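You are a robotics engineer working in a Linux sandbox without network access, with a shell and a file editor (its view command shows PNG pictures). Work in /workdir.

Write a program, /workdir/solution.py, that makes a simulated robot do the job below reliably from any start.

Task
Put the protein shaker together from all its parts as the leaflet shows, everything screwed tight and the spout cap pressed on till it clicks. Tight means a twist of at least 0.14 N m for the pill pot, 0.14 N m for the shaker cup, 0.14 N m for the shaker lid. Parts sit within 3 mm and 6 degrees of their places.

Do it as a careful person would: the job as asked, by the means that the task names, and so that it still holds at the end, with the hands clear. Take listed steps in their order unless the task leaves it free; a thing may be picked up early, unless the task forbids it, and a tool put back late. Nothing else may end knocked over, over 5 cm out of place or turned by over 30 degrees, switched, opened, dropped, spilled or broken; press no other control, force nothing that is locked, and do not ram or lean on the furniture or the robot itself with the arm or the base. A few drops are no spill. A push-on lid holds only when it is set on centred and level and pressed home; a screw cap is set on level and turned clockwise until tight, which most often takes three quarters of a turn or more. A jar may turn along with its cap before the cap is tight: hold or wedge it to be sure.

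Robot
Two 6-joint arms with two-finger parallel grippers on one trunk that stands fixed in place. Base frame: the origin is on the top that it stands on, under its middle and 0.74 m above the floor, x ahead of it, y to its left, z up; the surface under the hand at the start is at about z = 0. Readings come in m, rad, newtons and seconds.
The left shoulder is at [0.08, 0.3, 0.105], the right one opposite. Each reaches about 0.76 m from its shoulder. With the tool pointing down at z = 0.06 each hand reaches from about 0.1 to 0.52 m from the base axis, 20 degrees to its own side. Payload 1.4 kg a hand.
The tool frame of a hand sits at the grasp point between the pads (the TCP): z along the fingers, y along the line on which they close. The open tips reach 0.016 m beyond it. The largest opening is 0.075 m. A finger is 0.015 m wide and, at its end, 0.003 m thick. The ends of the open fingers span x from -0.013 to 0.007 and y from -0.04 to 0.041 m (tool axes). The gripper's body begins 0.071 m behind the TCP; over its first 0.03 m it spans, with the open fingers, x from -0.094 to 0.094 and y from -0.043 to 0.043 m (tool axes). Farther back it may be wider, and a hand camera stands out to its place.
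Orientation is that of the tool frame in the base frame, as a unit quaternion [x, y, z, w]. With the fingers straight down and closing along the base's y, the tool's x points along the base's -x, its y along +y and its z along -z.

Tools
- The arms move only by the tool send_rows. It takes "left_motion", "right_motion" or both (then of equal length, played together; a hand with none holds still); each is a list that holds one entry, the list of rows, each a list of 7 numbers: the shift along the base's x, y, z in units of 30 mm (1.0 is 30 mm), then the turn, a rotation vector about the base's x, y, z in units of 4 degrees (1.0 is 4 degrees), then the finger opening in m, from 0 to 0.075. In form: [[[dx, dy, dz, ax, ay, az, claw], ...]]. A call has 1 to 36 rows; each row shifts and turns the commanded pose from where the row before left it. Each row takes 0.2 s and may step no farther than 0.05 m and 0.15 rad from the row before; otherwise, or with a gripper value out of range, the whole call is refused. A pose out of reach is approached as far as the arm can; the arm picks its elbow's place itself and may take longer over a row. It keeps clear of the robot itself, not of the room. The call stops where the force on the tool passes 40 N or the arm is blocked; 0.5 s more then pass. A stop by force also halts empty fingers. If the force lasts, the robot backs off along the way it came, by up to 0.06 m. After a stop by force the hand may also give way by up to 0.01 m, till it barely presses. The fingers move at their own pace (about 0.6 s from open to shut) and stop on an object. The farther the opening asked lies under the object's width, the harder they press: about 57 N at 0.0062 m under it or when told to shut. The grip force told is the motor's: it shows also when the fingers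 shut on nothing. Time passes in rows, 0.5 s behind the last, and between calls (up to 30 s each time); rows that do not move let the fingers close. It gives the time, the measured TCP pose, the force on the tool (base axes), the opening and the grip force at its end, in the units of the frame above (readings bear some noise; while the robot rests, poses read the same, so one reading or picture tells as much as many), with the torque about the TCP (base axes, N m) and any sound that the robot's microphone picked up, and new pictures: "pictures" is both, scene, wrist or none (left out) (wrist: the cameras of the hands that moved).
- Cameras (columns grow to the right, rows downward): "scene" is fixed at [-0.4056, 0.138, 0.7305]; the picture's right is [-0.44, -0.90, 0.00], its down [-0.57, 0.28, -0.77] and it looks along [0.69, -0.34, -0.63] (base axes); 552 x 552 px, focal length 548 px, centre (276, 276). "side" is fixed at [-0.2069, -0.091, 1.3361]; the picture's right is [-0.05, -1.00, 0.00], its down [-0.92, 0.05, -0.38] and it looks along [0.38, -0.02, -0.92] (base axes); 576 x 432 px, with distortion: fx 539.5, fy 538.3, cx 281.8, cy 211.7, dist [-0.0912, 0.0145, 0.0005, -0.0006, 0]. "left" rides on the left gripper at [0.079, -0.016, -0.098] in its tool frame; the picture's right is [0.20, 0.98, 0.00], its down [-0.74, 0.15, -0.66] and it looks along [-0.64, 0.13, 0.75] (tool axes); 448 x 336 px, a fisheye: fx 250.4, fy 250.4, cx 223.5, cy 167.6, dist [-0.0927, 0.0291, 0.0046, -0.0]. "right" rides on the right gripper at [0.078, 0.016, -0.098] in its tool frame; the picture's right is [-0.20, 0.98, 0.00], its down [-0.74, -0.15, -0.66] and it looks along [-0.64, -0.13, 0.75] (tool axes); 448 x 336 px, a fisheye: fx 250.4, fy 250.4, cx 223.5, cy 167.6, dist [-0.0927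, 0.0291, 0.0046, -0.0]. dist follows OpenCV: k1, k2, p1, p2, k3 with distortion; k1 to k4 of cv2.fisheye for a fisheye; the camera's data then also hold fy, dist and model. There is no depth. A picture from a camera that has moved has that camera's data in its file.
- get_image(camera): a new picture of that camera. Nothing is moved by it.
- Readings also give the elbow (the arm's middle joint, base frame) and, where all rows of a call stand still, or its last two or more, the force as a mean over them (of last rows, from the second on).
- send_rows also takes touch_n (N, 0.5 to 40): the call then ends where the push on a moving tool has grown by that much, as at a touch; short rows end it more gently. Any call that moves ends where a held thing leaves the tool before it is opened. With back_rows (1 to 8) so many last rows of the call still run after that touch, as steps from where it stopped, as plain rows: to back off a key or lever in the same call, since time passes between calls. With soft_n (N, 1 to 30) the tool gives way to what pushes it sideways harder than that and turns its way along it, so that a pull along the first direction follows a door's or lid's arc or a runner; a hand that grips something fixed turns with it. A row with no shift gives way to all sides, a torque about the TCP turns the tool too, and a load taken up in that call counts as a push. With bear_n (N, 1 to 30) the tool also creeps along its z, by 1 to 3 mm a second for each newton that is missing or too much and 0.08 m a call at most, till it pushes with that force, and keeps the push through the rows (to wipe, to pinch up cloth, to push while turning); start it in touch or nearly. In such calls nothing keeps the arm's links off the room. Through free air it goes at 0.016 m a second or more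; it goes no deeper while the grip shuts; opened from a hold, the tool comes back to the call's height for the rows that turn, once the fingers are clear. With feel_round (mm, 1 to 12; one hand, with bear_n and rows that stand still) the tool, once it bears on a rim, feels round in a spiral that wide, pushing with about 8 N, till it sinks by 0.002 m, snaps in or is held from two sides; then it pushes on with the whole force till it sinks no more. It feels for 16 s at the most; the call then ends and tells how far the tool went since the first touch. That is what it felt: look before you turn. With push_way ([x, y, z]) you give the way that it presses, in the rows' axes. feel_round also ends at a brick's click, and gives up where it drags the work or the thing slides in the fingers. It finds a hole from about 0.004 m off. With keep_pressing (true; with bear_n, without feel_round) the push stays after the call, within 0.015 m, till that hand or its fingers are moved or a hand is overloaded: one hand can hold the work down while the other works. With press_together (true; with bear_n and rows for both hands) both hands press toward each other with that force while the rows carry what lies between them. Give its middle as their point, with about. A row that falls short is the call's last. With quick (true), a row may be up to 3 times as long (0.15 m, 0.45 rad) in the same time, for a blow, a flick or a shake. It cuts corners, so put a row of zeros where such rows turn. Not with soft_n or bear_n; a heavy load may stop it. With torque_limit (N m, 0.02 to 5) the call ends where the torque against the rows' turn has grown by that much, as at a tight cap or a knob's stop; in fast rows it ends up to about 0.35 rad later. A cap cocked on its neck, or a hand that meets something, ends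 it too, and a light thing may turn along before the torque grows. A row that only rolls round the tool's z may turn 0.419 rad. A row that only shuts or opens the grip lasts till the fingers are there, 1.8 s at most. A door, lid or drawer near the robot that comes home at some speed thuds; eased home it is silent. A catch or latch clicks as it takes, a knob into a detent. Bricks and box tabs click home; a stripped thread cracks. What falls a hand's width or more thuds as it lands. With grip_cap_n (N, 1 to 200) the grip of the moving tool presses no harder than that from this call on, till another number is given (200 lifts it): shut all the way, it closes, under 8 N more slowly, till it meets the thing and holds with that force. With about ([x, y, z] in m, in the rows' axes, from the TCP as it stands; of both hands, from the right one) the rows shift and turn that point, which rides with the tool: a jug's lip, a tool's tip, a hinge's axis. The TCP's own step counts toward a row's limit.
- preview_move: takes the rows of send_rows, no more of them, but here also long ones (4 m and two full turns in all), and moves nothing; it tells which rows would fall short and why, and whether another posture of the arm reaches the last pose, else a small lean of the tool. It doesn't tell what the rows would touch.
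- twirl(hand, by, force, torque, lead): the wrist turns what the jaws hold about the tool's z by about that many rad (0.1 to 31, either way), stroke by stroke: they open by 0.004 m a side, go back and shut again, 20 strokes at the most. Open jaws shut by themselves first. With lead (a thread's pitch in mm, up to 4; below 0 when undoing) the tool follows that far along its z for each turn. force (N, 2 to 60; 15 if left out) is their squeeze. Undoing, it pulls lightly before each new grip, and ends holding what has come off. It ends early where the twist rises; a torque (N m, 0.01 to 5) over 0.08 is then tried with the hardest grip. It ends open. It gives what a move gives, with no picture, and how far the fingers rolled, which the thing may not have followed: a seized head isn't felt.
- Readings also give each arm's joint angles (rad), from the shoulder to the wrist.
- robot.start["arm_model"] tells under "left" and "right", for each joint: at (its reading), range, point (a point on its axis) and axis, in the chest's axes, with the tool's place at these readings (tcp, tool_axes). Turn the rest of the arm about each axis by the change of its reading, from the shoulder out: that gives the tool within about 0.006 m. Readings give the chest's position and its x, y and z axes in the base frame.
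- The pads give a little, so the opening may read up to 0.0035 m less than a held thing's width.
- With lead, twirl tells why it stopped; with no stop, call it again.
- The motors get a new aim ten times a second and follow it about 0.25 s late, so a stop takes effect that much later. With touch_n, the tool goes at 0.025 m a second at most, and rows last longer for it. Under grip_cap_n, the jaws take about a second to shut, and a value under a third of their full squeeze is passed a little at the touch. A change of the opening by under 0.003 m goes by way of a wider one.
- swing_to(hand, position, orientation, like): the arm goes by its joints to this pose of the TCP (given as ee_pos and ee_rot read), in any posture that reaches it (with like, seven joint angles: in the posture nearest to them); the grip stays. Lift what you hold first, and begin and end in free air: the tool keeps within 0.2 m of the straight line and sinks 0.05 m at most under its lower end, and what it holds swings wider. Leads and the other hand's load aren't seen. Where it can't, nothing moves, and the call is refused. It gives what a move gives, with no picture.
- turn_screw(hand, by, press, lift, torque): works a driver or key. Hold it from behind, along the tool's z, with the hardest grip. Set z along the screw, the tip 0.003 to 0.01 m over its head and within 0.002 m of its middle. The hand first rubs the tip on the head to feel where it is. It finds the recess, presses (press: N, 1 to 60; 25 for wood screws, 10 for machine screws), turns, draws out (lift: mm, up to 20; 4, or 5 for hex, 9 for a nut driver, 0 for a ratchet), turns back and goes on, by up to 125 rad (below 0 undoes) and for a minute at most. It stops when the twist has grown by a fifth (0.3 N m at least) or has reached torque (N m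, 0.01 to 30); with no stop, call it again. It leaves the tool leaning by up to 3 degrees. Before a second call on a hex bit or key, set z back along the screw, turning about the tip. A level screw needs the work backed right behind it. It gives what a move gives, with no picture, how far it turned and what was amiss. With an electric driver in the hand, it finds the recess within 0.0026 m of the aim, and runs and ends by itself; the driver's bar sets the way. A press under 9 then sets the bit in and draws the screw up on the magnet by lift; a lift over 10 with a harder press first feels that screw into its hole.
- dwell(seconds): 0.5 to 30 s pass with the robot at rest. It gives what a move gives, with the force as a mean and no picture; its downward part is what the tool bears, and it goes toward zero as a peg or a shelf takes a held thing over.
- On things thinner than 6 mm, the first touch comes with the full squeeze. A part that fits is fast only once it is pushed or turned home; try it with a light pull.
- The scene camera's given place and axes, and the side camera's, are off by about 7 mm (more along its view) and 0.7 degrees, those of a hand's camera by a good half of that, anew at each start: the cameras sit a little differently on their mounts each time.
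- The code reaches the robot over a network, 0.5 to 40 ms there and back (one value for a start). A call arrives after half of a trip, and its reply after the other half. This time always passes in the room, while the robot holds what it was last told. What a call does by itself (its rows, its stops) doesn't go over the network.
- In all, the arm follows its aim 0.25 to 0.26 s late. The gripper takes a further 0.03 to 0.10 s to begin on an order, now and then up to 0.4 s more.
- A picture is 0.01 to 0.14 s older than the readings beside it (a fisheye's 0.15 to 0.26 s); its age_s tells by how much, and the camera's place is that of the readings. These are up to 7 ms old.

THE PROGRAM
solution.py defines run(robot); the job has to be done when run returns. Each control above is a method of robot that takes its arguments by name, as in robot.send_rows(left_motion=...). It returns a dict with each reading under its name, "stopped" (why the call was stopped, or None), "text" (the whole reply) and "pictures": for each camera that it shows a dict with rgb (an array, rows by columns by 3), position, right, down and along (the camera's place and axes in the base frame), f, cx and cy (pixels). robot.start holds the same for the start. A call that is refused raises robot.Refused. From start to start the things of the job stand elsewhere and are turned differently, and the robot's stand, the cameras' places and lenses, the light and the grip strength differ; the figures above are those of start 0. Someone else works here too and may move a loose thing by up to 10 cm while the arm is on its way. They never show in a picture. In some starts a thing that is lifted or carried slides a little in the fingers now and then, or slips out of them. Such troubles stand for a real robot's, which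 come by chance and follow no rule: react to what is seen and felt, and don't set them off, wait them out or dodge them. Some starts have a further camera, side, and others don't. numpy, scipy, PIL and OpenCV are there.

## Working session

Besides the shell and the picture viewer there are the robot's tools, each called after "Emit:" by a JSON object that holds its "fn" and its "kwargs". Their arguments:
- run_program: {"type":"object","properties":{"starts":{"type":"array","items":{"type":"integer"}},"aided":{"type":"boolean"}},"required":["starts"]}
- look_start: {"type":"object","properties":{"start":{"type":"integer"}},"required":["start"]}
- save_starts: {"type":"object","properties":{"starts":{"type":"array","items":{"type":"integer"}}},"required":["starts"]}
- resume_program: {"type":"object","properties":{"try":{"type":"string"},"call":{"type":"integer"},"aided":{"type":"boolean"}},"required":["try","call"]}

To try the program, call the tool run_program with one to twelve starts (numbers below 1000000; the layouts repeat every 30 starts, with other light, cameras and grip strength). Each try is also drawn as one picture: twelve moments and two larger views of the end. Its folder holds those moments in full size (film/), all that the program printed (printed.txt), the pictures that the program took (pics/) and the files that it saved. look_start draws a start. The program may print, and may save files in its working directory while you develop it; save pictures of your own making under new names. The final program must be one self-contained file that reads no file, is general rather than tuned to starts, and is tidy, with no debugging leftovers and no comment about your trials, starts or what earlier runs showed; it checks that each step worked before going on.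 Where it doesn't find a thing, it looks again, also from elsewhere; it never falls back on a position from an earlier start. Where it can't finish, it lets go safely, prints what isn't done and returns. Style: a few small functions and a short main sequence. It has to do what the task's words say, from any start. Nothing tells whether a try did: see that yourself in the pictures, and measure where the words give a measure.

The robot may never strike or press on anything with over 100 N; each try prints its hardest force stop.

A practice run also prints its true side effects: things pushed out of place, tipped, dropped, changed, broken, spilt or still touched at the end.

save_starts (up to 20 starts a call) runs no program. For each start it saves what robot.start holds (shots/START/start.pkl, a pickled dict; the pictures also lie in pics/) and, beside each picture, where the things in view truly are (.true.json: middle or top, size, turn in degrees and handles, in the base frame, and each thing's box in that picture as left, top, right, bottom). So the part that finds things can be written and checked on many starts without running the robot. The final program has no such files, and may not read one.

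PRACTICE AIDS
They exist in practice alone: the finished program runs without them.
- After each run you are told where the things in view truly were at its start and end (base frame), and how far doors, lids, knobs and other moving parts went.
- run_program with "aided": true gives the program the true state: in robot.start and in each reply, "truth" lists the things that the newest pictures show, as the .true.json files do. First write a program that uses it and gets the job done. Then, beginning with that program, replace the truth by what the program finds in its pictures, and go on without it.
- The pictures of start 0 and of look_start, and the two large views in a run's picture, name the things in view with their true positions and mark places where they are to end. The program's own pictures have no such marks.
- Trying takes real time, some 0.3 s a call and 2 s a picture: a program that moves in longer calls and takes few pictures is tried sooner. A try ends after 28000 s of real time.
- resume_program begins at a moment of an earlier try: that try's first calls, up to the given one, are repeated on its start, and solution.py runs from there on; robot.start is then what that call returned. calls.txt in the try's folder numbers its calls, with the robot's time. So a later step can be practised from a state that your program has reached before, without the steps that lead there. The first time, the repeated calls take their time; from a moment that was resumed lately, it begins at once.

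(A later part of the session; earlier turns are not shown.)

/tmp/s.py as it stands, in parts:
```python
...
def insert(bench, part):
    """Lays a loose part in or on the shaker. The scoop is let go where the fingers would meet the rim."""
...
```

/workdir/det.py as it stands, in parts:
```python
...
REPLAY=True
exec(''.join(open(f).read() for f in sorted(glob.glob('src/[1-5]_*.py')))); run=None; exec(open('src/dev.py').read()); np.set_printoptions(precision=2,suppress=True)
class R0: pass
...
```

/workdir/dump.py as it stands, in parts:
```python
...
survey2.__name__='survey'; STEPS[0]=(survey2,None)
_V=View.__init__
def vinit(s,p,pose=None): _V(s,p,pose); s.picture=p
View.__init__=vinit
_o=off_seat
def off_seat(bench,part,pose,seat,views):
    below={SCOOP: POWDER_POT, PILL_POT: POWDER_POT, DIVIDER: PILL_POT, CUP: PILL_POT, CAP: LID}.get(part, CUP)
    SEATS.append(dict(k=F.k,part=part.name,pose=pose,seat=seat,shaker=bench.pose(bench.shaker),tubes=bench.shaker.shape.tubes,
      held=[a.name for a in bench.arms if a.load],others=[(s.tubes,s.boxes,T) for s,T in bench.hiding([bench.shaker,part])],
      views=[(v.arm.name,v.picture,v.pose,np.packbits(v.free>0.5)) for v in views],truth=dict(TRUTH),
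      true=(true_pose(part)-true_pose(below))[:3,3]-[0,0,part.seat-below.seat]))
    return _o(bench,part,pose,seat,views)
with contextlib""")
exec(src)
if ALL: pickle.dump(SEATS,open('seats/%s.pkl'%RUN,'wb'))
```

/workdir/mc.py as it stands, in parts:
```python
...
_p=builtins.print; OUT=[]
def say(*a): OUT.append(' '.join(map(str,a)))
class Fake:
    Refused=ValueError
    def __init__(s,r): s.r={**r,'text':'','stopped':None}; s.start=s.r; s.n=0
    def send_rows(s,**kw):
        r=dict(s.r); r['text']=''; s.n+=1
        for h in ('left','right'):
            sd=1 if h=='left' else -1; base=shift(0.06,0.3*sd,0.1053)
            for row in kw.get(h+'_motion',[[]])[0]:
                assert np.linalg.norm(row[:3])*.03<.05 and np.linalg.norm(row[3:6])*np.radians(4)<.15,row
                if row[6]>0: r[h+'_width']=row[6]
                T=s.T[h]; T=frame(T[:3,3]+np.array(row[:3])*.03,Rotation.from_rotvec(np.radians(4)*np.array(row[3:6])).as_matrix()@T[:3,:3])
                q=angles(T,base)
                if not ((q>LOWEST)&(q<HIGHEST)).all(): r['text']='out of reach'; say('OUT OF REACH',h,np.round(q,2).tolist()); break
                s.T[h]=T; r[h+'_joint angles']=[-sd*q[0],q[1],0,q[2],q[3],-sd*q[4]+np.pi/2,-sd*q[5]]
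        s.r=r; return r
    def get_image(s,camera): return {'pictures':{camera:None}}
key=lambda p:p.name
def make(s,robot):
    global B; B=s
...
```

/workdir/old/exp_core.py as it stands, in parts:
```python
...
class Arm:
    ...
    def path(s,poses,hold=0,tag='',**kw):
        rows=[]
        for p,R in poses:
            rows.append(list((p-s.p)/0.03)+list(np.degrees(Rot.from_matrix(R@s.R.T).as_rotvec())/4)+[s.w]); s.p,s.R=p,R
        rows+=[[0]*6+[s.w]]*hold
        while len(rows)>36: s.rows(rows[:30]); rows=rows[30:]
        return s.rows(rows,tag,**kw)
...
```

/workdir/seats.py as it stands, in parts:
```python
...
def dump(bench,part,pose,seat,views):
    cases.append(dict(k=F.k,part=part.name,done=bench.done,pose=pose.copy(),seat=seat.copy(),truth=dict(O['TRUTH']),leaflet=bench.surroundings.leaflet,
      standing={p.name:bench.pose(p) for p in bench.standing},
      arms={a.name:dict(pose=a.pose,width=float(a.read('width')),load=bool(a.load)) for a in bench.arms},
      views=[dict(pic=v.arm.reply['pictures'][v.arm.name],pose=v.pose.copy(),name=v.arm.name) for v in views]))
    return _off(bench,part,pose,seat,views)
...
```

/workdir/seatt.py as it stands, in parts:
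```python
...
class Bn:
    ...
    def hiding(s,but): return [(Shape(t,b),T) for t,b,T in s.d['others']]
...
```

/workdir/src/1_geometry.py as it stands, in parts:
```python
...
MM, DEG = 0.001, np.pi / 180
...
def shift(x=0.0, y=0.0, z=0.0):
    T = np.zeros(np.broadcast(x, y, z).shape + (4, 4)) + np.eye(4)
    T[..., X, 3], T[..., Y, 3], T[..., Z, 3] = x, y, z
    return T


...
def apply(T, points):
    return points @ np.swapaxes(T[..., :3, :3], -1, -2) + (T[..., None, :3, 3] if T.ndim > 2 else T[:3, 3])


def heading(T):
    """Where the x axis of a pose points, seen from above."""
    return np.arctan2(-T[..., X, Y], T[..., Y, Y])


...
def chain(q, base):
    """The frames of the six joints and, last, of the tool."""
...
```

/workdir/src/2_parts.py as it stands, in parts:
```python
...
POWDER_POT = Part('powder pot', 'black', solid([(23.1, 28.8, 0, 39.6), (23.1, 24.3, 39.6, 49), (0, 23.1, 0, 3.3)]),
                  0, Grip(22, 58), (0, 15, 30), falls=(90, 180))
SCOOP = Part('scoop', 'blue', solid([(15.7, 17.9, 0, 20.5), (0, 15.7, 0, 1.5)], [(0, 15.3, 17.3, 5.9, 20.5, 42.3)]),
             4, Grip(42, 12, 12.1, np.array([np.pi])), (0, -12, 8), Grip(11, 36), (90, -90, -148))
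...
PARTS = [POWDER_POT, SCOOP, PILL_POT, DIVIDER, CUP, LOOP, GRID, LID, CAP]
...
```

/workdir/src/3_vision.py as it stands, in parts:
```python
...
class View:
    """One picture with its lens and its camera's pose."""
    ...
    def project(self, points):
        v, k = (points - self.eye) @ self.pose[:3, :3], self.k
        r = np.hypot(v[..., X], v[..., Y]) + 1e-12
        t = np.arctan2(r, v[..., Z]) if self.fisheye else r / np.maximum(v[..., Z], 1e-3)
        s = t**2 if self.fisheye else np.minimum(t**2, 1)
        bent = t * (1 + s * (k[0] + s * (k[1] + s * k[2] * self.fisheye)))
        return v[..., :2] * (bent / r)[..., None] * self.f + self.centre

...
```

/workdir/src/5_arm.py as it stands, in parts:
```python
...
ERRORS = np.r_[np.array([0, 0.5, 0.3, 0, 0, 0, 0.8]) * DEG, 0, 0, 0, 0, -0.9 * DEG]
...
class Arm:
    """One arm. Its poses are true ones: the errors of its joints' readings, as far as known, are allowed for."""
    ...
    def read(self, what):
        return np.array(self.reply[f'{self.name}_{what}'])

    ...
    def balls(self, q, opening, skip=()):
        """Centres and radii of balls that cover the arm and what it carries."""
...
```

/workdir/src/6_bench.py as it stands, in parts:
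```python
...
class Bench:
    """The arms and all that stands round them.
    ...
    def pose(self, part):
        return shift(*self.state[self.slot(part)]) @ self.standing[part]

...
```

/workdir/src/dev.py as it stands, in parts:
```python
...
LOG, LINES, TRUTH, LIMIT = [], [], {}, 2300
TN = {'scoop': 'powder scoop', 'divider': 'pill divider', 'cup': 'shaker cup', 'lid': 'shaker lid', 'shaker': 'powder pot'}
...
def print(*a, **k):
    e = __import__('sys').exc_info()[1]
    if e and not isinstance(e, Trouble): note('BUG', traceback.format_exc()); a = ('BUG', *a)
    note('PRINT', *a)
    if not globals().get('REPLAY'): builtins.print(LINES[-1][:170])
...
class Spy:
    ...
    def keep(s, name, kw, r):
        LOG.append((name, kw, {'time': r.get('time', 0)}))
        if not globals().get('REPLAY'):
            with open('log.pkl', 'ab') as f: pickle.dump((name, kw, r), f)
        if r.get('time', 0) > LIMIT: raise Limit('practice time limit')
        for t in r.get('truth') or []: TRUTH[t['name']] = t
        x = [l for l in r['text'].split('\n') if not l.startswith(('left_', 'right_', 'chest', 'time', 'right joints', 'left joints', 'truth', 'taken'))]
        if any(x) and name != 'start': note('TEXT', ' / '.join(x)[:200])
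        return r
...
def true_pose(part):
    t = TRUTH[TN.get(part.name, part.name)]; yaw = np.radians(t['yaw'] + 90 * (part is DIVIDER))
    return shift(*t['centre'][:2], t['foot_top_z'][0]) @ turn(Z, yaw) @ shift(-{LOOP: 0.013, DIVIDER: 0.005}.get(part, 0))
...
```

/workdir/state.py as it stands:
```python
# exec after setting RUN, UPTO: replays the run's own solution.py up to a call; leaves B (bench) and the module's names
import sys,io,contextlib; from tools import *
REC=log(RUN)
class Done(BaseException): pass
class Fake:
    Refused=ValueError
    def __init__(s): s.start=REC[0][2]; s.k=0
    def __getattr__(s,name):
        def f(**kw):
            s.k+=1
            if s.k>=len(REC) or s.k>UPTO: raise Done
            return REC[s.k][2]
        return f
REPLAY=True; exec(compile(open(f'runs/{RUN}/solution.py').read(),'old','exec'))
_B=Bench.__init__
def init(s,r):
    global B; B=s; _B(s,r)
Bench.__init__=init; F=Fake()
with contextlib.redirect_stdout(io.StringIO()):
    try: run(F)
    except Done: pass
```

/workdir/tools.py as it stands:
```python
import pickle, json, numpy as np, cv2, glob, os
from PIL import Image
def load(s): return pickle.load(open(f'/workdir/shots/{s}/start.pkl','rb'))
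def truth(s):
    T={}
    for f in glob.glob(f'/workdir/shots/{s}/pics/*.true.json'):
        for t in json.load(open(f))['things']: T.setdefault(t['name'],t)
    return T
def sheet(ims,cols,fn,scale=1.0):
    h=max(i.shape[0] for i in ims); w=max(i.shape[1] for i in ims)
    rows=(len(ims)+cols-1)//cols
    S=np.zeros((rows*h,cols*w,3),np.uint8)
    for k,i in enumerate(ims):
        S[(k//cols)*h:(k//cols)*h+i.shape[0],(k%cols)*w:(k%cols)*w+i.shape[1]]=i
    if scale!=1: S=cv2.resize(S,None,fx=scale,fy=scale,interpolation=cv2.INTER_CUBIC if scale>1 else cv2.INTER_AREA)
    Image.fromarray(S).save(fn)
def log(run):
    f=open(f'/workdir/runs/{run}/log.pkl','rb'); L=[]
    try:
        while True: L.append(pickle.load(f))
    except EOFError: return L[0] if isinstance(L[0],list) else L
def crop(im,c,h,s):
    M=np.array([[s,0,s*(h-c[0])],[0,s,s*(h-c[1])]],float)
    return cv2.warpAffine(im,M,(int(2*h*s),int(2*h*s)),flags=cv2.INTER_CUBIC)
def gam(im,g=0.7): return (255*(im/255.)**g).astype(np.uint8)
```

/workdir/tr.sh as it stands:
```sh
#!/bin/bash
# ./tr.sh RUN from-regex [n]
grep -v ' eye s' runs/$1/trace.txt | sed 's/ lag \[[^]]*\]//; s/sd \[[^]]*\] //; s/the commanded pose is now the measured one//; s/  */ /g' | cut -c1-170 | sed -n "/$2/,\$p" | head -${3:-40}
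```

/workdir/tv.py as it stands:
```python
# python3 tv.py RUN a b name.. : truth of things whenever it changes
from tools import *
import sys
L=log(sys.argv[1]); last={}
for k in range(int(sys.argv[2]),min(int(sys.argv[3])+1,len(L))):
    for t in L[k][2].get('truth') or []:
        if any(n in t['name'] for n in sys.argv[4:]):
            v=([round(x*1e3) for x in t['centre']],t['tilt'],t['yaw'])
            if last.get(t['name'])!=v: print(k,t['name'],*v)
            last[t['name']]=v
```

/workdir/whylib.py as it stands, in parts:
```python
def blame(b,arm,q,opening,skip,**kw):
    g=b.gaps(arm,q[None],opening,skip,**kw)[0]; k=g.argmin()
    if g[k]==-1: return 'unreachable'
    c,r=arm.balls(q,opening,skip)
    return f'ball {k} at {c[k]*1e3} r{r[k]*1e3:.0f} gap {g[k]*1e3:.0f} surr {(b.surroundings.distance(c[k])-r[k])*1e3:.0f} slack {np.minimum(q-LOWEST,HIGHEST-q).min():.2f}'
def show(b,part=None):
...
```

```bash
cd /workdir && export OMP_NUM_THREADS=1; cat whylib.py why.py; ls runs/039_start69/film | head -20; ls runs/039_start69/pics | head -40 | tr '\n' ' '; python3 - <<'EOF'
from tools import *
np.set_printoptions(precision=3,suppress=True,linewidth=200)
L=log('039_start69')
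for k in range(68,83):
    r=L[k][2]; print(k,np.array(r['left_ee_pos']),np.array(r['left_joint angles']),r['left_elbow'],r['left_force'],r['left_width'])
print([t for t in L[0][2]['truth'] if t['name']=='leaflet'])
print(L[72][2]['text'][-300:])
EOF
```

```text
def blame(b,arm,q,opening,skip,**kw):
    g=b.gaps(arm,q[None],opening,skip,**kw)[0]; k=g.argmin()
    if g[k]==-1: return 'unreachable'
    c,r=arm.balls(q,opening,skip)
    return f'ball {k} at {c[k]*1e3} r{r[k]*1e3:.0f} gap {g[k]*1e3:.0f} surr {(b.surroundings.distance(c[k])-r[k])*1e3:.0f} slack {np.minimum(q-LOWEST,HIGHEST-q).min():.2f}'
def show(b,part=None):
    S=b.surroundings; im=np.zeros(MAP.shape,np.uint8); im[S.table>0]=(0,60,0); im[S.bare>0]=(0,140,0)
    im[S.distance(MAP+[0,0,0.25])<0]+=np.uint8([100,0,0])
    im=cv2.resize(im[::-1,::-1],None,fx=2,fy=2,interpolation=0)
    px=lambda p:(int((MAP_Y[-1]-p[1])/CELL*2),int((MAP_X[-1]-p[0])/CELL*2))
    for p in b.standing:
        for x,y,r,_ in b.posts(p): cv2.circle(im,px((x,y)),int(r/CELL*2),(255,255,255),1)
        cv2.putText(im,p.name[:6],px(b.pose(p)[:2,3]),0,0.35,(255,255,0))
    for n,t in TRUTH.items(): cv2.circle(im,px(t['centre']),2,(255,0,255),-1)
    for a in b.arms:
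        for c,r in zip(*a.balls(a.q,a.opening)): cv2.circle(im,px(c),int(r/CELL*2),(90,90,255),1)
    Image.fromarray(im).save('v/b.png')
    part=part or PARTS[b.done]
    print({p.name:(b.pose(p)[:2,3]*1e3).round() for p in b.standing})
    if part in b.standing:
      for arm in b.arms:
        for tilt in part.tilts:
            c=best_pick(b,arm,part,part.grip,tilt); T=b.pose(part)@part.grip.poses(tilt,c.side)
            print(arm.name,round(tilt/DEG),'seat %.3f'%seat_rooms(b,arm,part,part.grip.poses(tilt,0))[1].max(),'pick %.3f'%c.room,blame(b,arm,arm.solve(T),part.grip.gape,[part],other=b.other(arm).rest))
# python3 why.py RUN UPTO : replays the run's own program to a call, shows the map (v/RUN.png) and why the next part can't be fetched
import sys; RUN,UPTO=sys.argv[1],int(sys.argv[2])
exec(open('state.py').read()); print=builtins.print
exec(open('whylib.py').read().replace("'v/b.png'","f'v/{RUN}.png'"))
show(B)
00_0s.png
01_80s.png
02_177s.png
03_392s.png
04_587s.png
05_916s.png
06_1039s.png
07_1392s.png
08_1592s.png
09_2050s.png
10_2312s.png
11_2491s.png
000_left.json 000_left.png 000_right.json 000_right.png 000_scene.json 000_scene.png 000_side.json 000_side.png 003_left.json 003_left.png 007_right.json 007_right.png 011_scene.json 011_scene.png 012_side.json 012_side.png 015_left.json 015_left.png 017_left.json 017_left.png 020_left.json 020_left.png 022_left.json 022_left.png 023_left.json 023_left.png 024_left.json 024_left.png 028_right.json 028_right.png 031_right.json 031_right.png 034_right.json 034_right.png 036_right.json 036_right.png 039_right.json 039_right.png 041_right.json 041_right.png 68 [0.243 0.263 0.233] [ 0.157 -0.565  0.     1.829  1.306  1.52   0.002] [-0.0599, 0.3189, 0.328] [-0.2, 0.3, -0.5] 0.0709
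69 [0.543 0.166 0.055] [ 0.49   0.747  0.     1.227  1.038  2.018 -1.922] [0.2358, 0.206, 0.2991] [-4.8, 2.6, -0.9] 0.0539
70 [0.543 0.166 0.055] [ 0.49   0.747  0.     1.227  1.038  2.018 -1.922] [0.2358, 0.206, 0.2991] [-4.1, 2.3, -0.7] 0.0539
71 [0.545 0.167 0.045] [ 0.489  0.747  0.     1.269  0.981  2.021 -1.922] [0.2358, 0.206, 0.2991] [2.1, -2.1, 1.8] 0.0539
72 [0.571 0.153 0.035] [ 0.49   0.759  0.     1.335  0.742  2.03  -1.922] [0.2381, 0.2049, 0.297] [0.6, 0.0, 7.6] 0.0539
73 [0.564 0.156 0.025] [ 0.49   0.696  0.     1.517  0.543  2.03  -1.922] [0.227, 0.211, 0.308] [0.9, 0.4, 9.8] 0.0539
74 [0.556 0.162 0.021] [ 0.492  0.654  0.     1.634  0.428  2.051 -1.927] [0.219, 0.2142, 0.314] [2.9, -0.6, 14.9] 0.0535
75 [0.555 0.164 0.02 ] [ 0.496  0.637  0.     1.695  0.34   2.07  -1.932] [0.2161, 0.2161, 0.3171] [2.8, -1.4, 16.9] 0.0534
76 [0.554 0.165 0.019] [ 0.501  0.627  0.     1.744  0.269  2.089 -1.937] [0.213, 0.216, 0.319] [1.3, -2.0, 20.8] 0.0534
77 [0.553 0.164 0.019] [ 0.506  0.621  0.     1.78   0.199  2.107 -1.937] [0.2122, 0.2159, 0.3199] [1.8, -1.9, 25.0] 0.0532
78 [0.551 0.171 0.022] [ 0.504  0.616  0.     1.78   0.223  2.138 -1.941] [0.211, 0.2169, 0.32] [-2.9, -0.2, 27.8] 0.0022
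79 [0.551 0.171 0.022] [ 0.504  0.616  0.     1.782  0.222  2.14  -1.941] [0.211, 0.2169, 0.32] [-0.5, -0.1, 26.7] 0.0021
80 [0.551 0.162 0.014] [ 0.501  0.616  0.     1.787  0.209  2.063 -1.929] [0.211, 0.2169, 0.32] [-1.9, 3.3, 20.2] 0.0199
81 [0.53  0.162 0.019] [ 0.529  0.546  0.     1.901  0.141  2.086 -1.899] [0.1957, 0.2211, 0.331] [-2.0, -0.2, 12.8] 0.0197
82 [0.23  0.269 0.22 ] [ 0.066 -0.66   0.     1.934  1.278  1.426 -0.106] [-0.0819, 0.3088, 0.3142] [-0.1, -1.0, 1.1] 0.0201
[{'name': 'leaflet', 'centre': [0.353, 0.338, 0.133], 'size': [0.42, 0.193, 0.265], 'yaw': -2.0, 'tilt': 0, 'foot_top_z': [0.0, 0.265]}]
0.67, 0.0, 1.717, 1.203, 1.614, -0.089]
right_elbow: [-0.066, -0.2311, 0.3121]
left joints allow a turn about the tool's z of: [0.0, -4.014]
the left forearm leant on something, up to 18 N
chest position: [-0.0001, 0.0001, 0.105]
chest axes: [[1.0, 0.0, 0.0003], [0.0, 1.0, 0.0], [-0.0003, 0.0, 1.0]]
```

```bash
cd /workdir && export OMP_NUM_THREADS=1; cat > /tmp/c.py <<'EOF'
import sys; sys.path.insert(0,'/workdir'); RUN,UPTO='039_start69',71
exec(open('state.py').read()); print=builtins.print
exec(open('whylib.py').read())
show(B)
np.set_printoptions(precision=1)
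a=B.arms[0]; print('errors',a.errors/np.r_[[DEG]*7,[MM]*3,[DEG]*2])
for k in (70,71,72,73):
    a.reply=REC[k][2]; c,r=a.balls(a.q,a.read('width'))
    for nm,p in (('cup',np.array([.549,.009])),):
        aside=norm(c[:,:2]-p,axis=1)-0.029; ab=c[:,2]-0.162; g=np.where(np.minimum(aside,ab)>0,np.hypot(aside,ab),np.maximum(aside,ab))-r
        print(k,[(int(j),(c[j]*1e3).round().tolist(),round(g[j]*1e3)) for j in np.argsort(g)[:3]], 'tilt %.0f head %.0f'%(np.degrees(np.arccos(-a.pose[2,2])),heading(a.pose)/DEG))
    print('   ',blame(B,a,a.q,0.054,[SCOOP]), 'frames', [(T[:3,3]*1e3).round().tolist() for T in chain(a.q,a.base)[3:]])
ims=[gam(REC[k][2]['pictures']['left']['rgb']) for k in (70,)]
sheet(ims,1,'v/a.png')
EOF
python3 /tmp/c.py
```

```text
{'spout cap': array([ 404., -104.]), 'pill pot': array([383., 112.]), 'cup': array([555.,  14.]), 'lid': array([244.,  27.]), 'carry loop': array([441.,  17.]), 'scoop': array([551., 176.]), 'divider': array([ 480., -152.]), 'mixing grid': array([ 335., -213.]), 'shaker': array([ 260., -175.])}
left 0 seat -1.000 pick -1.000 unreachable
left -12 seat -1.000 pick -1.000 unreachable
left 8 seat -1.000 pick -1.000 unreachable
right 0 seat 0.027 pick -1.000 unreachable
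right -12 seat 0.034 pick -1.000 unreachable
right 8 seat 0.044 pick -1.000 unreachable
errors [ 0.   1.1 -0.3 -2.4 -1.8  0.4  0.8 -8.5  3.2  0.8  0.1 -1.2]
70 [(12, [500.0, 62.0, 204.0], 20), (42, [502.0, 69.0, 67.0], 38), (13, [484.0, 68.0, 92.0], 41)] tilt 30 head -136
    ball 1 at [116.8 267.5 165.1] r42 gap 1 surr 1 slack 0.13 frames [[447.0, 90.0, 260.0], [458.0, 85.0, 187.0], [458.0, 85.0, 187.0], [545.0, 168.0, 64.0]]
71 [(12, [500.0, 64.0, 194.0], 15), (42, [503.0, 69.0, 57.0], 38), (13, [485.0, 69.0, 82.0], 41)] tilt 30 head -136
    ball 1 at [116.9 267.6 165.1] r42 gap 0 surr 0 slack 0.13 frames [[445.0, 92.0, 250.0], [458.0, 86.0, 177.0], [458.0, 86.0, 177.0], [547.0, 169.0, 55.0]]
72 [(12, [505.0, 61.0, 183.0], 4), (42, [528.0, 57.0, 48.0], 14), (13, [506.0, 58.0, 70.0], 18)] tilt 34 head -136
    ball 1 at [117.4 267.2 164.4] r42 gap 1 surr 1 slack 0.13 frames [[443.0, 93.0, 228.0], [466.0, 82.0, 159.0], [466.0, 82.0, 159.0], [571.0, 157.0, 45.0]]
73 [(12, [488.0, 70.0, 172.0], 18), (42, [520.0, 61.0, 39.0], 21), (13, [497.0, 63.0, 59.0], 28)] tilt 37 head -137
    ball 1 at [114.1 268.9 167.8] r42 gap 0 surr 0 slack 0.13 frames [[423.0, 103.0, 211.0], [451.0, 90.0, 144.0], [451.0, 90.0, 144.0], [564.0, 160.0, 35.0]]
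```

```bash
cd /workdir && export OMP_NUM_THREADS=1; cat > /tmp/d.py <<'EOF'
import sys,glob; sys.path.insert(0,'/workdir'); from tools import *
for f in sorted(glob.glob('src/[1-5]_*.py')): exec(open(f).read())
np.set_printoptions(precision=0,suppress=True,linewidth=200)
def mk(r,n):
    a=Arm.__new__(Arm); a.name=n; a.side=1 if n=='left' else -1; a.plinth=shift(0.06,0.3*a.side,0.1053); a.errors=ERRORS.copy(); a.reply=r; a.load=None; return a
L=log('039_start69')
a=mk(L[72][2],'left'); a.errors=np.array([0,1.1,-.3,-2.4,-1.8,.4,.8,-8.5,3.2,.8,.1,-1.2])*np.r_[[DEG]*7,[MM]*3,[DEG]*2]
fr=chain(a.q,a.base)
print('contact in link3',apply(inv(fr[3]),np.array([.540,.031,.164]))*1e3,'link4',apply(inv(fr[4]),np.array([.540,.031,.164]))*1e3)
# wrist cameras that see the other arm's wrist
ims=[]; cand=[]
for k,(n,kw,r) in enumerate(L):
    for cam,p in (r.get('pictures') or {}).items():
        for o in ('left','right'):
            if cam==o: continue
            b=mk(r,o); F=chain(b.q,b.base)[3]; v=View(p); c=apply(F,np.array([-.04,0,.06])); uv=v.project(c); d=c-v.eye
            if d@v.pose[:3,2]>0 and (uv>50).all() and (uv<np.array(p['rgb'].shape[1::-1])-50).all(): cand.append((norm(d)/v.f[0]/ (0.2+abs(d@F[:3,1])/norm(d)),k,cam,o))
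seen=[]
for _,k,cam,o in sorted(cand):
    if any(abs(k-j)<12 and cam==c2 for j,c2 in seen): continue
    seen.append((k,cam)); r=L[k][2]; v=View(r['pictures'][cam]); b=mk(r,o); F=chain(b.q,b.base)[3]
    c=apply(F,np.array([-.03,0,.06])); uv=v.project(c); h=0.11*v.f[0]/norm(c-v.eye); z=150/h
    im=gam(crop(r['pictures'][cam]['rgb'],uv,h,z)).copy()[:299,:299]
    for x in np.arange(-100,41,20):
        for zz in np.arange(-20,121,20):
            u=(v.project(apply(F,np.array([x,0,zz])*MM))-uv+h)*z; cv2.circle(im,tuple(int(t) for t in u),2 if (x,zz)!=(0,0) else 4,(255,255,0) if x==0 or zz==0 else (255,0,0),-1)
    t=np.linspace(0,6.3,50); P=np.c_[-50+40*np.cos(t),0*t,66+40*np.sin(t)]*MM
    for u in (v.project(apply(F,P))-uv+h)*z: cv2.circle(im,tuple(int(t) for t in u),1,(0,255,255),-1)
    cv2.putText(im,f'{k} {cam} {o}',(2,14),0,0.45,(255,255,255)); ims.append(im)
    if len(ims)==6: break
sheet(ims,3,'v/a.png')
EOF
python3 /tmp/d.py
```

```text
contact in link3 [-86. -10.  99.] link4 [-86. -20.  18.]Traceback (most recent call last):
  File "/tmp/d.py", line 16, in <module>
    b=mk(r,o); F=chain(b.q,b.base)[3]; v=View(p); c=apply(F,np.array([-.04,0,.06])); uv=v.project(c); d=c-v.eye
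                       ^^^
  File "<string>", line 40, in q
  File "<string>", line 27, in joints
  File "<string>", line 22, in read
KeyError: 'left_joint angles'
```

View /workdir/v/a.png

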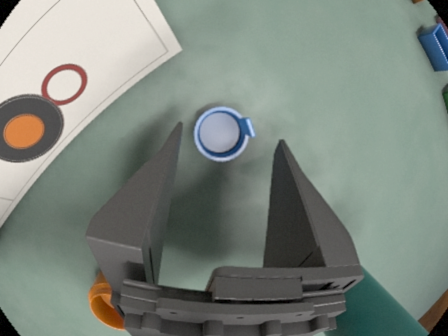

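```bash
cd /workdir && export OMP_NUM_THREADS=1; sed -i "s/^# wrist cameras.*/for k in range(1,len(L)): L[k]=(L[k][0],L[k][1],{**{q:w for q,w in L[k-1][2].items() if q!='pictures'},**L[k][2]})/" /tmp/d.py && python3 /tmp/d.py
```

```text
contact in link3 [-86. -10.  99.] link4 [-86. -20.  18.]
```

View /workdir/v/a.png

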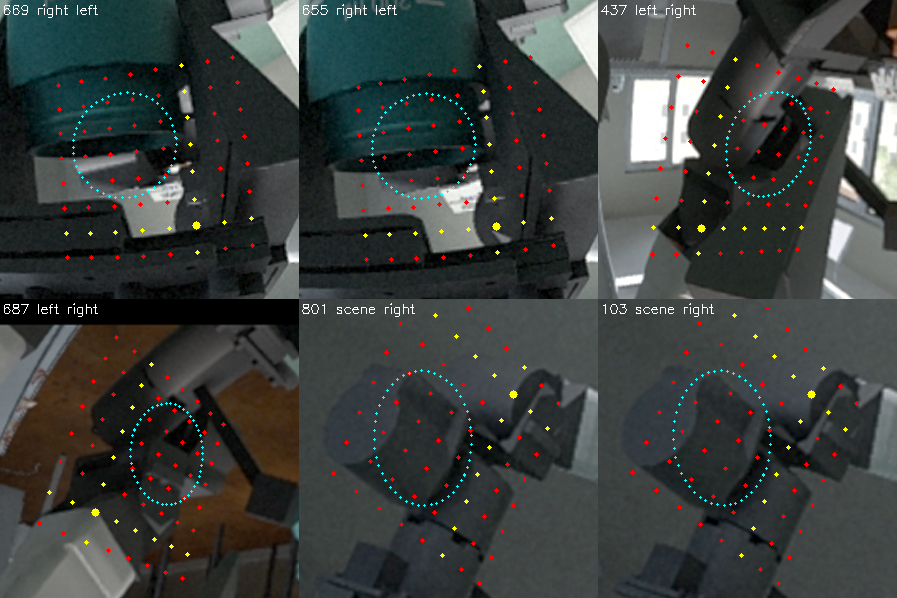

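```bash
cd /workdir && export OMP_NUM_THREADS=1; sed -i "s/'truth', 'taken'/'truth', 'taken', 'hardest press', 'stops so far'/" src/dev.py; F='grep -v -E "TEXT (hardest|stops so)|^#[0-9]+ (watch|[lr] \[|[lr] stroke)"'; ./tr.sh 039_start69 '#123 rests' 3000 | eval $F | head -70 | cut -c1-130; grep -h 'leant' runs/0*/trace.txt | wc -l; grep -l leant runs/0*/trace.txt
```

```text
#123 rests scoop [ 0. 90. 90. 148.] [11.1 28.4 30.4 18.9] true tilt 90
#123 turn up scoop right tilt 144 lean 90 room -5
#126 look right scoop [0.3 0.1 0.9] score 0.31 colour 0.91
#136 SLID [ 0.3 -0.5 6. ] [-5.5 -3.3 0. ] lean 2.1 score 0.41
#150 rests scoop [ 0. 90. 90. 148.] [ 8.7 21.1 35.7 3.6] true tilt 90
#150 turn up scoop right tilt -60 lean 25 room 9
#152 look right scoop [-0. -0.1 0. ] score 0.28 colour 0.97
#175 rests scoop [ 0. 90. 90. 148.] [36.9 13.5 6.8 12.7] true tilt 0
#177 look right scoop [-0.2 0.1 0. ] score 0.44 colour 1.00
#215 r lowered [0. 0. 1.] F [1.1 0.1 1.1] Tz 0.020 w 0.0107 true [-1. -1. 0.] tilt 0 0 yaw -150.0 77.0
#219 l seated [-0.9 0.7 3.9] F [ 0.5 -0.6 0.3] Tz 0.020 w 0.075 true [0. 0. 0.] tilt 0 0 yaw -150.0 78.0
#219 == put_on pill pot t 569
#222 look right pill pot None score 0.12 colour 0.70
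#222 PRINT Trouble: the pill pot is not where it was.
#244 rests shaker [ 0. 90. 180.] [14.6 0. 3. ] true tilt 0
#244 PRINT Trouble: the shaker is not where it seemed to be.
#265 rests shaker [ 0. 90. 180.] [6.4 0. 1.3] true tilt 0
#278 relocate pill pot left 0.013 0.007
#278 relocate pill pot right 0.013 0.007
#278 relocate lid left 0.006 0.008
#280 look left lid None score 0.04 colour 0.40
#280 PRINT Trouble: the lid is not where it was.
#298 ROUTE right 0.012 False ends [ 50.1 -10.8] [25 25] 28
#303 rests shaker [ 0. 90. 180.] [14.5 5.2 8.7] true tilt 0
#315 relocate pill pot left 0.002 -0.003
#315 relocate pill pot right 0.002 -0.003
#315 relocate lid right -0.004 0.005
#317 look right lid None score 0.07 colour 0.59
#317 PRINT Trouble: the lid is not where it was.
#339 rests shaker [ 0. 90. 180.] [7.6 0.4 6. ] true tilt 0
#351 relocate pill pot left 0.009 0.003
#351 relocate pill pot right 0.009 0.003
#351 relocate lid right 0.001 0.006
#353 look right lid None score 0.04 colour 0.41
#353 PRINT Trouble: the lid is not where it was.
#382 look right pill pot [0.3 0.1 0.3] score 0.35 colour 0.99
#419 r lowered [0. 0. 4.5] F [-0.2 0. 6. ] Tz 0.040 w 0.0568 true [0. 0. 5.] tilt 1 1 yaw -169.0 79.0
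#423 l seated [ 1.4 -0. 1.4] F [-1.1 -0.3 -0.4] Tz -0.010 w 0.075 true [0. 0. 5.] tilt 0 0 yaw -170.0 78.0
#423 == tighten pill pot t 1168
#423 twist right 6.361 [-105. 62. -45. -105.]
#426 look right shaker [0. 0.1 0. ] score 0.62 colour 0.88
#435 r hold [0. 0. 0.] F [ 0.4 -0.4 0. ] Tz 0.000 w 0.0569 true [ 251. -180. 0.] tilt 0 90 yaw 78.0 70.0
#437 look left shaker [ 0.1 -0.1 0.6] score 0.40 colour 0.72
#445 l hold [0. 0. 0.] F [-1. 3.2 0.6] Tz 0.010 w 0.0484 true [ 251. -181. 0.] tilt 0 90 yaw 78.0 70.0
#514 == put_on divider t 1317
#518 look right divider [-0.2 -0.1 -0. ] score 0.61 colour 0.78
#562 r lowered [0. 0. 0.] F [-0.6 0.5 0.7] Tz 0.010 w 0.0104 true [0.5 0.6 1. ] tilt 0 0 yaw -136.0 9.0
#566 l seated [-0.2 -0.1 -0.1] F [ 0.3 0.4 -0.5] Tz 0.020 w 0.075 true [ 0.5 -0.4 0. ] tilt 0 0 yaw -136.0 9.0
#566 == put_on cup t 1382
#569 look right cup None score 0.17 colour 0.04
#569 PRINT Trouble: the cup is not where it was.
#604 rests cup [ 0. 90.] [ 2. 80.6] true tilt 90
#604 turn up cup left tilt -60 lean 0 room -6
#604 ROUTE left 0.012 False ends [24.8 -5.6] [5 1] 34
#606 look left cup [0.1 0.1 0.1] score 0.49 colour 0.99
#630 rests cup [ 0. 90.] [118.2 9.8] true tilt 0
#633 look right cup [0.1 0. 0.1] score 0.40 colour 0.91
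#671 r lowered [0. 0. 4.5] F [0.8 1. 3.3] Tz 0.000 w 0.0565 true [0. 0. 5.5] tilt 0 0 yaw -47.0 9.0
#675 l seated [-0.5 -0.9 3.7] F [-1.3 0.6 1. ] Tz 0.010 w 0.075 true [0. 0. 5.5] tilt 0 0 yaw -47.0 9.0
#675 == tighten cup t 1603
#675 twist right 14.556 [-105. 45. -45. -95.]
#679 look right shaker [0. 0.6 0.3] score 0.59 colour 0.33
#685 r hold [0. 0. 0.] F [-1.4 1.5 -0.6] Tz -0.020 w 0.0571 true [ 252. -182. 0.] tilt 0 0 yaw 76.0 -48.0
#687 look left shaker [0.1 0. 0.3] score 0.52 colour 0.93
#696 l hold [0. 0. 0.] F [0.1 2.4 0.1] Tz -0.050 w 0.0571 true [ 253. -182. 0.] tilt 0 0 yaw 76.0 -47.0
#778 == put_on carry loop t 1767
#782 look right carry loop [0.3 0.2 0.4] score 0.56 colour 1.00
#793 PRINT FORCED DROP carry loop [271.4 48.6 220.4]
#794 TEXT heard: thud / hardest press of base, trunk or arm so far: 33 N / stops so far: 1, the hardest at 40 N
#795 PRINT Trouble: the held thing left the tool.
25
runs/037_start22/trace.txt
runs/039_start69/trace.txt
```

```bash
cd /workdir && export OMP_NUM_THREADS=1; F='grep -v -E "TEXT (hardest|stops so)|^#[0-9]+ (watch|[lr] \[|[lr] stroke)"'; ./tr.sh 039_start81 'DROP cup' 3000 | eval $F | head -16 | cut -c1-150; python3 tv.py 039_start81 412 480 cup; python3 - <<'EOF'
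from tools import *
np.set_printoptions(precision=3,suppress=True,linewidth=200)
L=log('039_start81')
for k in range(436,448):
    r=L[k][2]
    if 'right_ee_pos' in r: print(k,[x for x in L[k][1] if 'motion' in x],np.array(r['right_ee_pos']),np.array(r['right_ee_rot']),r['right_force'],r['right_width'],r['stopped'])
EOF
./tr.sh 039_start63 'DROP div' 3000 | eval $F | head -14 | cut -c1-130;  python3 tv.py 039_start63 350 460 divider
```

```text
#418 PRINT FORCED DROP cup [ 362. -355.4 101.9]
#419 TEXT heard: thud
#420 PRINT Trouble: the held thing left the tool.
#444 PRINT Trouble: stopped in row 4 (right hand): the force on the tool passed its limit at 51 N (the readings are from after the stop); .
#466 rests shaker [ 0. 90. 180.] [125.3 16.1 69.8] true tilt 0
#475 on shaker [0. 0. 0.1] [-1. -0.2 -0.8] lean 2
#475 on shaker [0. 0. 0.1] [-2.3 0.8 0.9] lean 1
#494 rests cup [ 0. 90.] [ 0. 108.1] true tilt 90
#494 turn up cup right tilt -36 lean 0 room 16
#496 look right cup [-0.1 0. -0.1] score 0.47 colour 0.82
#517 rests cup [ 0. 90.] [92. 0.] true tilt 0
#520 look right cup [ 0.1 -0.1 -0.1] score 0.33 colour 1.00
#568 r lowered [0. 0. 4.5] F [0.4 1. 2. ] Tz 0.020 w 0.0565 true [0. 0. 5.5] tilt 0 0 yaw -169.0 -127.0
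#572 l seated [-0. -0.5 4.3] F [-0.5 0.1 0. ] Tz 0.000 w 0.0749 true [0. 0. 5.5] tilt 0 0 yaw -169.0 -127.0
#572 == tighten cup t 1183
#572 twist left 14.692 [60. 60. 90. 0.]
412 shaker cup [291, -505, 81] 0 47.0
416 shaker cup [291, -505, 152] 0 47.0
418 shaker cup [365, -354, 183] 0 81.0
419 shaker cup [365, -355, 81] 0 81.0
442 shaker cup [349, -295, 79] 42 100.0
444 shaker cup [370, -305, 68] 58 134.0
445 shaker cup [404, -315, 29] 90 -161.0
446 shaker cup [414, -312, 29] 90 -161.0
436 ['right_motion'] [0.264 0.056 0.156] [-0.005  0.92   0.017  0.392] [-0.6, -3.0, -0.3] 0.018 None
437 ['right_motion'] [ 0.248 -0.371  0.308] [ 0.147  0.881 -0.089  0.441] [-1.1, -0.3, 1.1] 0.018 None
438 ['right_motion'] [0.183 0.01  0.094] [ 0.249  0.953 -0.021  0.17 ] [-1.2, -4.4, -1.5] 0.075 None
439 ['right_motion'] [0.183 0.01  0.094] [ 0.249  0.953 -0.02   0.17 ] [-0.9, -3.3, -0.4] 0.075 None
440 ['right_motion'] [0.183 0.01  0.094] [ 0.249  0.953 -0.02   0.17 ] [0.0, -2.8, -1.0] 0.075 None
441 ['right_motion'] [ 0.383 -0.397  0.254] [ 0.154  0.898 -0.061  0.409] [2.1, 0.6, 3.2] 0.075 None
442 ['right_motion'] [ 0.284 -0.23   0.109] [-0.616  0.762 -0.043  0.195] [-2.8, -1.7, 27.1] 0.075 None
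443 ['right_motion'] [ 0.284 -0.23   0.109] [-0.616  0.762 -0.043  0.196] [-3.8, -0.9, 27.4] 0.075 None
444 ['right_motion'] [ 0.314 -0.234  0.11 ] [-0.698  0.698 -0.071  0.146] [-0.5, -0.1, 0.1] 0.075 stopped in row 4 (right hand): the force on the tool passed its limit at 51 N (the readings are from after the stop); the commanded pose is now the measured one
445 ['left_motion'] [ 0.309 -0.228  0.108] [ 0.699 -0.698  0.044 -0.151] [0.1, 0.7, 0.9] 0.075 None
446 ['right_motion'] [ 0.289 -0.234  0.174] [-0.698  0.7   -0.042  0.147] [0.8, -1.0, -1.5] 0.075 None
447 ['right_motion'] [ 0.24  -0.363  0.306] [ 0.137  0.873 -0.068  0.463] [0.1, 0.2, 0.7] 0.075 None
#351 PRINT FORCED DROP divider [406.4 28.8 116.5]
#352 TEXT heard: thud
#353 PRINT Trouble: the held thing left the tool.
#378 on shaker [0.1 1.8 0. ] [ -0.4 -12.5 -12.9] lean 1
#378 on shaker [0. 0.7 0.6] [-12.7 7.8 32.7] lean 5
#398 rests divider [ 0. 90. 113.] [0. 1.3 2. ] true tilt 0
#398 PRINT Trouble: the divider is not where it seemed to be.
#420 on shaker [0. 0. 0.] [-7.9 -9.8 -7.7] lean 2
#420 on shaker [0.2 0. 0.1] [ 3.2 -3.7 30.2] lean 3
#439 rests divider [ 0. 90. 113.] [33.7 10.1 10.8] true tilt 0
#441 look left divider [-0.1 -0. -0. ] score 0.56 colour 0.83
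#485 l lowered [0. 0. 0.] F [ 1. -3. 1.9] Tz 0.020 w 0.0104 true [ 0.7 -0.2 0. ] tilt 0 0 yaw -165.0 30.0
#489 l seated [-0.2 -0.2 -0.3] F [-0.6 1.2 -1.3] Tz 0.010 w 0.0186 true [ 0.7 -0.2 0. ] tilt 0 0 yaw -165.0 30.0
#489 == put_on cup t 1082
350 pill divider [457, 8, 60] 1 -87.0
351 pill divider [420, 33, 128] 1 -87.0
352 pill divider [419, 32, 12] 0 -86.0
391 pill divider [395, 115, 12] 0 -71.0
450 pill divider [395, 115, 57] 0 -71.0
452 pill divider [307, 73, 114] 1 -164.0
454 pill divider [307, 71, 110] 0 -164.0
456 pill divider [308, 71, 107] 0 -165.0
457 pill divider [307, 71, 105] 0 -165.0
460 pill divider [309, 71, 98] 0 -164.0
```

```bash
cd /workdir && export OMP_NUM_THREADS=1; cat > claims.py <<'EOF'
# python3 claims.py RUN a b : replays and prints claims, notes and measures between two calls
import sys,io,contextlib; from tools import *
RUN,A,UPTO=sys.argv[1],int(sys.argv[2]),int(sys.argv[3])
src=open('state.py').read().replace("with contextlib","""
def say(*a):
    if F.k>=A: sys.stderr.write(' '.join(map(str,(F.k,)+a))+'\\n'); sys.stderr.flush()
def tr(p):
    t=TRUTH.get(TN.get(p.name,p.name)); return [round(x*1e3) for x in t['centre'][:2]]+[t['tilt']] if t else None
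def note_claim(p,w,place): say('  claim',p.name,'%.2f'%w,(place*1e3).round(),'true',tr(p))
_n=Bench.note
def nn(s,p,pose,d):
    if d==0.02 or d==0.01 and sys._getframe(1).f_code.co_name!='best_spot': say('note',p.name,(pose[:2,3]*1e3).round(),'tilt %.0f'%np.degrees(np.arccos(np.clip(pose[2,2],-1,1))),sys._getframe(1).f_code.co_name)
    _n(s,p,pose,d)
Bench.note=nn
_l=Bench.learn
def ll(s,v,p,seen):
    r=_l(s,v,p,seen)
    if p.colour=='black' or r is None: say('    learn',v.arm.name[0],p.name,'%.2f'%seen.score,(seen.pose[:3,3]*1e3).round(),'ok' if r is not None else 'REJECT',(s.pose(p)[:2,3]*1e3).round())
    return r
Bench.learn=ll
with contextlib""")
exec(src)
EOF
timeout 570 python3 claims.py 039_start69 220 382 2>&1 | cut -c1-110 > /tmp/claims69.txt; wc -l /tmp/claims69.txt; head -120 /tmp/claims69.txt
```

```text
96 /tmp/claims69.txt
227   claim shaker 0.26 [212. -56.] true [252, -181, 0]
227 note shaker [212. -56.] tilt 180 identify
227   claim shaker 0.18 [ 242. -186.] true [252, -181, 0]
227   claim shaker 0.04 [261. -58.] true [252, -181, 0]
237   claim shaker 0.29 [212. -56.] true [252, -181, 0]
237 note shaker [212. -56.] tilt 180 identify
237   claim shaker 0.22 [ 242. -186.] true [252, -181, 0]
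237   claim shaker 0.04 [261. -58.] true [252, -181, 0]
237     learn r shaker 0.38 [242. -78.  46.] ok [243. -80.]
244 note shaker [ 247. -100.] tilt 0 recognise
244     learn r shaker 0.29 [237. -77. -13.] REJECT [ 247. -100.]
248   claim shaker 0.26 [212. -56.] true [252, -181, 0]
248 note shaker [212. -56.] tilt 180 identify
248   claim shaker 0.20 [ 242. -186.] true [252, -181, 0]
248   claim shaker 0.04 [261. -58.] true [252, -181, 0]
258   claim shaker 0.31 [212. -56.] true [252, -181, 0]
258 note shaker [212. -56.] tilt 180 identify
258   claim shaker 0.23 [ 242. -186.] true [252, -181, 0]
258   claim shaker 0.05 [261. -58.] true [252, -181, 0]
258     learn r shaker 0.40 [241. -77.  46.] ok [241. -79.]
265 note shaker [246. -75.] tilt 0 recognise
265     learn r shaker 0.25 [225. -34.   3.] REJECT [246. -75.]
265     learn r shaker 0.25 [241. -69.  -5.] ok [245. -74.]
268   claim pill pot 0.72 [341.  93.] true [352, 101, 0]
268 note pill pot [341.  93.] tilt 180 identify
268   claim pill pot 0.09 [837. 179.] true [352, 101, 0]
268   claim pill pot 0.01 [ 376. -123.] true [352, 101, 0]
278   claim pill pot 1.66 [354. 106.] true [352, 101, 0]
278 note pill pot [354. 106.] tilt 0 identify
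278   claim pill pot 0.09 [837. 179.] true [352, 101, 0]
278   claim pill pot 0.02 [809. 207.] true [352, 101, 0]
285   claim shaker 0.26 [212. -56.] true [252, -181, 0]
285 note shaker [212. -56.] tilt 180 identify
285   claim shaker 0.20 [ 242. -186.] true [252, -181, 0]
285   claim shaker 0.04 [261. -58.] true [252, -181, 0]
295   claim shaker 0.28 [212. -56.] true [252, -181, 0]
295 note shaker [212. -56.] tilt 180 identify
295   claim shaker 0.23 [ 242. -186.] true [252, -181, 0]
295   claim shaker 0.04 [261. -58.] true [252, -181, 0]
295     learn l shaker 0.28 [223. -40.  73.] REJECT [212. -56.]
295     learn r shaker 0.38 [240. -78.  46.] ok [241. -80.]
303 note shaker [232. -51.] tilt 0 recognise
303     learn r shaker 0.23 [235. -53.   5.] ok [233. -52.]
305   claim lid 0.32 [209. -48.] true [219, -43, 0]
305   claim lid 0.11 [ 257. -186.] true [219, -43, 0]
305 note lid [ 257. -186.] tilt 0 identify
315   claim lid 0.32 [209. -48.] true [219, -43, 0]
315   claim lid 0.11 [ 257. -186.] true [219, -43, 0]
315 note lid [ 257. -186.] tilt 0 identify
315   claim lid 0.01 [501. 126.] true [219, -43, 0]
315     learn r lid 0.25 [ 286. -200.  -14.] REJECT [ 257. -186.]
315     learn r lid 0.34 [ 256. -140.   -4.] ok [ 256. -143.]
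315     learn r shaker 0.28 [222. -45.   6.] REJECT [232. -52.]
322   claim shaker 0.28 [212. -56.] true [253, -180, 0]
322 note shaker [212. -56.] tilt 180 identify
322   claim shaker 0.21 [ 240. -178.] true [253, -180, 0]
322   claim shaker 0.04 [261. -58.] true [253, -180, 0]
332   claim shaker 0.30 [212. -56.] true [253, -180, 0]
332 note shaker [212. -56.] tilt 180 identify
332   claim shaker 0.27 [ 240. -178.] true [253, -180, 0]
332   claim shaker 0.05 [261. -58.] true [253, -180, 0]
332     learn l shaker 0.29 [223. -40.  73.] REJECT [212. -56.]
332     learn r shaker 0.40 [240. -78.  46.] ok [241. -80.]
339 note shaker [219. -80.] tilt 0 recognise
339     learn r shaker 0.28 [208. -50. -22.] REJECT [219. -80.]
339     learn r shaker 0.23 [220. -74.  -4.] ok [219. -79.]
341   claim lid 0.64 [226. -49.] true [219, -43, 0]
341   claim lid 0.11 [ 257. -186.] true [219, -43, 0]
341 note lid [ 257. -186.] tilt 0 identify
351   claim lid 0.84 [226. -49.] true [219, -43, 0]
351   claim lid 0.11 [ 257. -186.] true [219, -43, 0]
351 note lid [ 257. -186.] tilt 0 identify
351   claim lid 0.01 [837. 259.] true [219, -43, 0]
351     learn l shaker 0.22 [229. -65.   9.] REJECT [219. -79.]
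351     learn r lid 0.24 [ 289. -202.  -14.] REJECT [ 257. -186.]
351     learn r lid 0.33 [ 256. -141.   -3.] ok [ 256. -144.]
351     learn r shaker 0.29 [223. -78.  -6.] ok [220. -81.]
358   claim shaker 0.25 [212. -56.] true [253, -180, 0]
358 note shaker [212. -56.] tilt 180 identify
358   claim shaker 0.23 [ 243. -184.] true [253, -180, 0]
358   claim shaker 0.04 [261. -58.] true [253, -180, 0]
368   claim shaker 0.28 [ 243. -184.] true [253, -180, 0]
368 note shaker [ 243. -184.] tilt 0 identify
368   claim shaker 0.27 [212. -56.] true [253, -180, 0]
368   claim shaker 0.05 [261. -58.] true [253, -180, 0]
368     learn r shaker 0.46 [ 254. -176.    1.] ok [ 255. -176.]
370   claim lid 0.74 [226. -49.] true [219, -43, 0]
370 note lid [226. -49.] tilt 0 identify
370   claim lid 0.06 [ 242. -182.] true [219, -43, 0]
380   claim lid 1.55 [220. -37.] true [219, -43, 0]
380 note lid [220. -37.] tilt 0 identify
380   claim lid 0.06 [ 242. -182.] true [219, -43, 0]
380     learn l lid 0.60 [220. -33.   4.] ok [221. -38.]
380     learn r lid 0.56 [219. -39.   2.] ok [220. -38.]
380     learn r shaker 0.35 [ 256. -177.    0.] ok [ 255. -176.]
380     learn r lid 0.60 [219. -40.   3.] ok [220. -38.]
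```

```bash
cd /workdir && export OMP_NUM_THREADS=1 OPENBLAS_NUM_THREADS=1; mkdir -p ons; ls seats; cat seatt.py; cat > dumpon.py <<'EOF'
# python3 dumpon.py RUN UPTO : saves the views of each look_on_shaker
import sys,pickle; RUN=sys.argv[1]; UPTO=int(sys.argv[2]); ONS=[]
src=open('state.py').read().replace("with contextlib","""
_V=View.__init__
def vinit(s,p,pose=None): _V(s,p,pose); s.picture=p
View.__init__=vinit
_i=inspect
def inspect(bench,part,point):
    views=_i(bench,part,point)
    if sys._getframe(1).f_code.co_name=='look_on_shaker':
        p=PARTS[bench.done]
        ONS.append(dict(k=F.k,part=p.name,shaker=bench.pose(bench.shaker),tubes=bench.shaker.shape.tubes,others=[(s.tubes,s.boxes,T) for s,T in bench.hiding([bench.shaker,p])],
          views=[(v.arm.name,v.picture,v.pose,np.packbits(v.free>0.5)) for v in views],truth=dict(TRUTH),true=(true_pose(p)-true_pose(POWDER_POT))[:3,3]-[0,0,p.seat]))
        pickle.dump(ONS,open('ons/%s.pkl'%RUN,'wb'))
    return views
with contextlib""")
exec(src)
EOF
(printf '%s\n' "039_start60 830" "039_start77 772" "039_start72 713" "038_start46 184" "039_start69 1230" | nohup xargs -P2 -L1 python3 dumpon.py > /tmp/dumpon.out 2>&1 &)
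```

```text
036_start11.pkl
036_start13.pkl
036_start14.pkl
036_start15.pkl
036_start6.pkl
036_start7.pkl
037_start18.pkl
037_start22.pkl
037_start23.pkl
037_start25.pkl
# regression of off_seat on recorded inputs: python3 seatt.py [part]
import sys,pickle; from tools import *
REPLAY=True; exec(compile(open('solution.py').read(),'solution.py','exec')); print=builtins.print
trace=note=lambda *a:None
EYES=[]; note_eye=lambda view,shaker,seen,off:EYES.append((view.arm,shaker.score,seen.score,off,seen.ray))
BY={p.name:p for p in PARTS}
class Bn:
    def __init__(s,d):
        s.d=d; s.shaker=type('S',(),dict(shape=Shape(d['tubes'])))
    def pose(s,p): return s.d['shaker']
    def hiding(s,but): return [(Shape(t,b),T) for t,b,T in s.d['others']]
def views(d):
    V=[]
    for n,pic,pose,free in d['views']:
        v=View(pic,pose); v.arm=n; v.free=np.unpackbits(free)[:v.free.size].reshape(v.free.shape).astype(np.float32); V.append(v)
    return V
def cases(only=None):
    for f in sorted(glob.glob('seats/*.pkl')):
        for d in pickle.load(open(f,'rb')):
            if not only or d['part'] in only: yield f[6:-4],d
def evaluate(only=None,verbose=False):
    R={}
    for run,d in cases(only):
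        if not d['held']: continue
        EYES.clear()
        try: off,doubt=off_seat(Bn(d),BY[d['part']],d['pose'],d['seat'],views(d))
        except Trouble: off,doubt=np.full(3,np.nan),np.eye(3)
        e=off-d['true']
        if len(EYES)==1: r=EYES[0][4]/norm(EYES[0][4]); e=e-r*(e@r)
        R.setdefault(d['part'],[]).append((run,d['k'],*(e*1e3),len(EYES)))
        if verbose: print(run,d['k'],e*1e3,[(a[0],round(s,2),round(t,2),((o-d['true'])*1e3).round(1).tolist()) for a,s,t,o,_ in EYES])
    for p,L in R.items():
        a=np.array([l[2:] for l in L]); xy=np.hypot(a[:,0],a[:,1]); z=a[:,2]-np.nanmedian(a[:,2]); w=np.argsort(-xy)[:2]
        print(f'{p:12} n {len(a)} eyes {a[:,3].mean():.2f} xy rms {np.sqrt(np.nanmean(xy**2)):.2f} 90% {np.nanpercentile(xy,90):.1f} max {np.nanmax(xy):.1f} | z med {np.nanmedian(a[:,2]):.1f} sd {np.nanstd(z):.2f} max {np.nanmax(np.abs(z)):.1f}',[L[k][:2] for k in w])
if __name__=='__main__': evaluate(sys.argv[1:] or None,bool(os.environ.get('V')))
```

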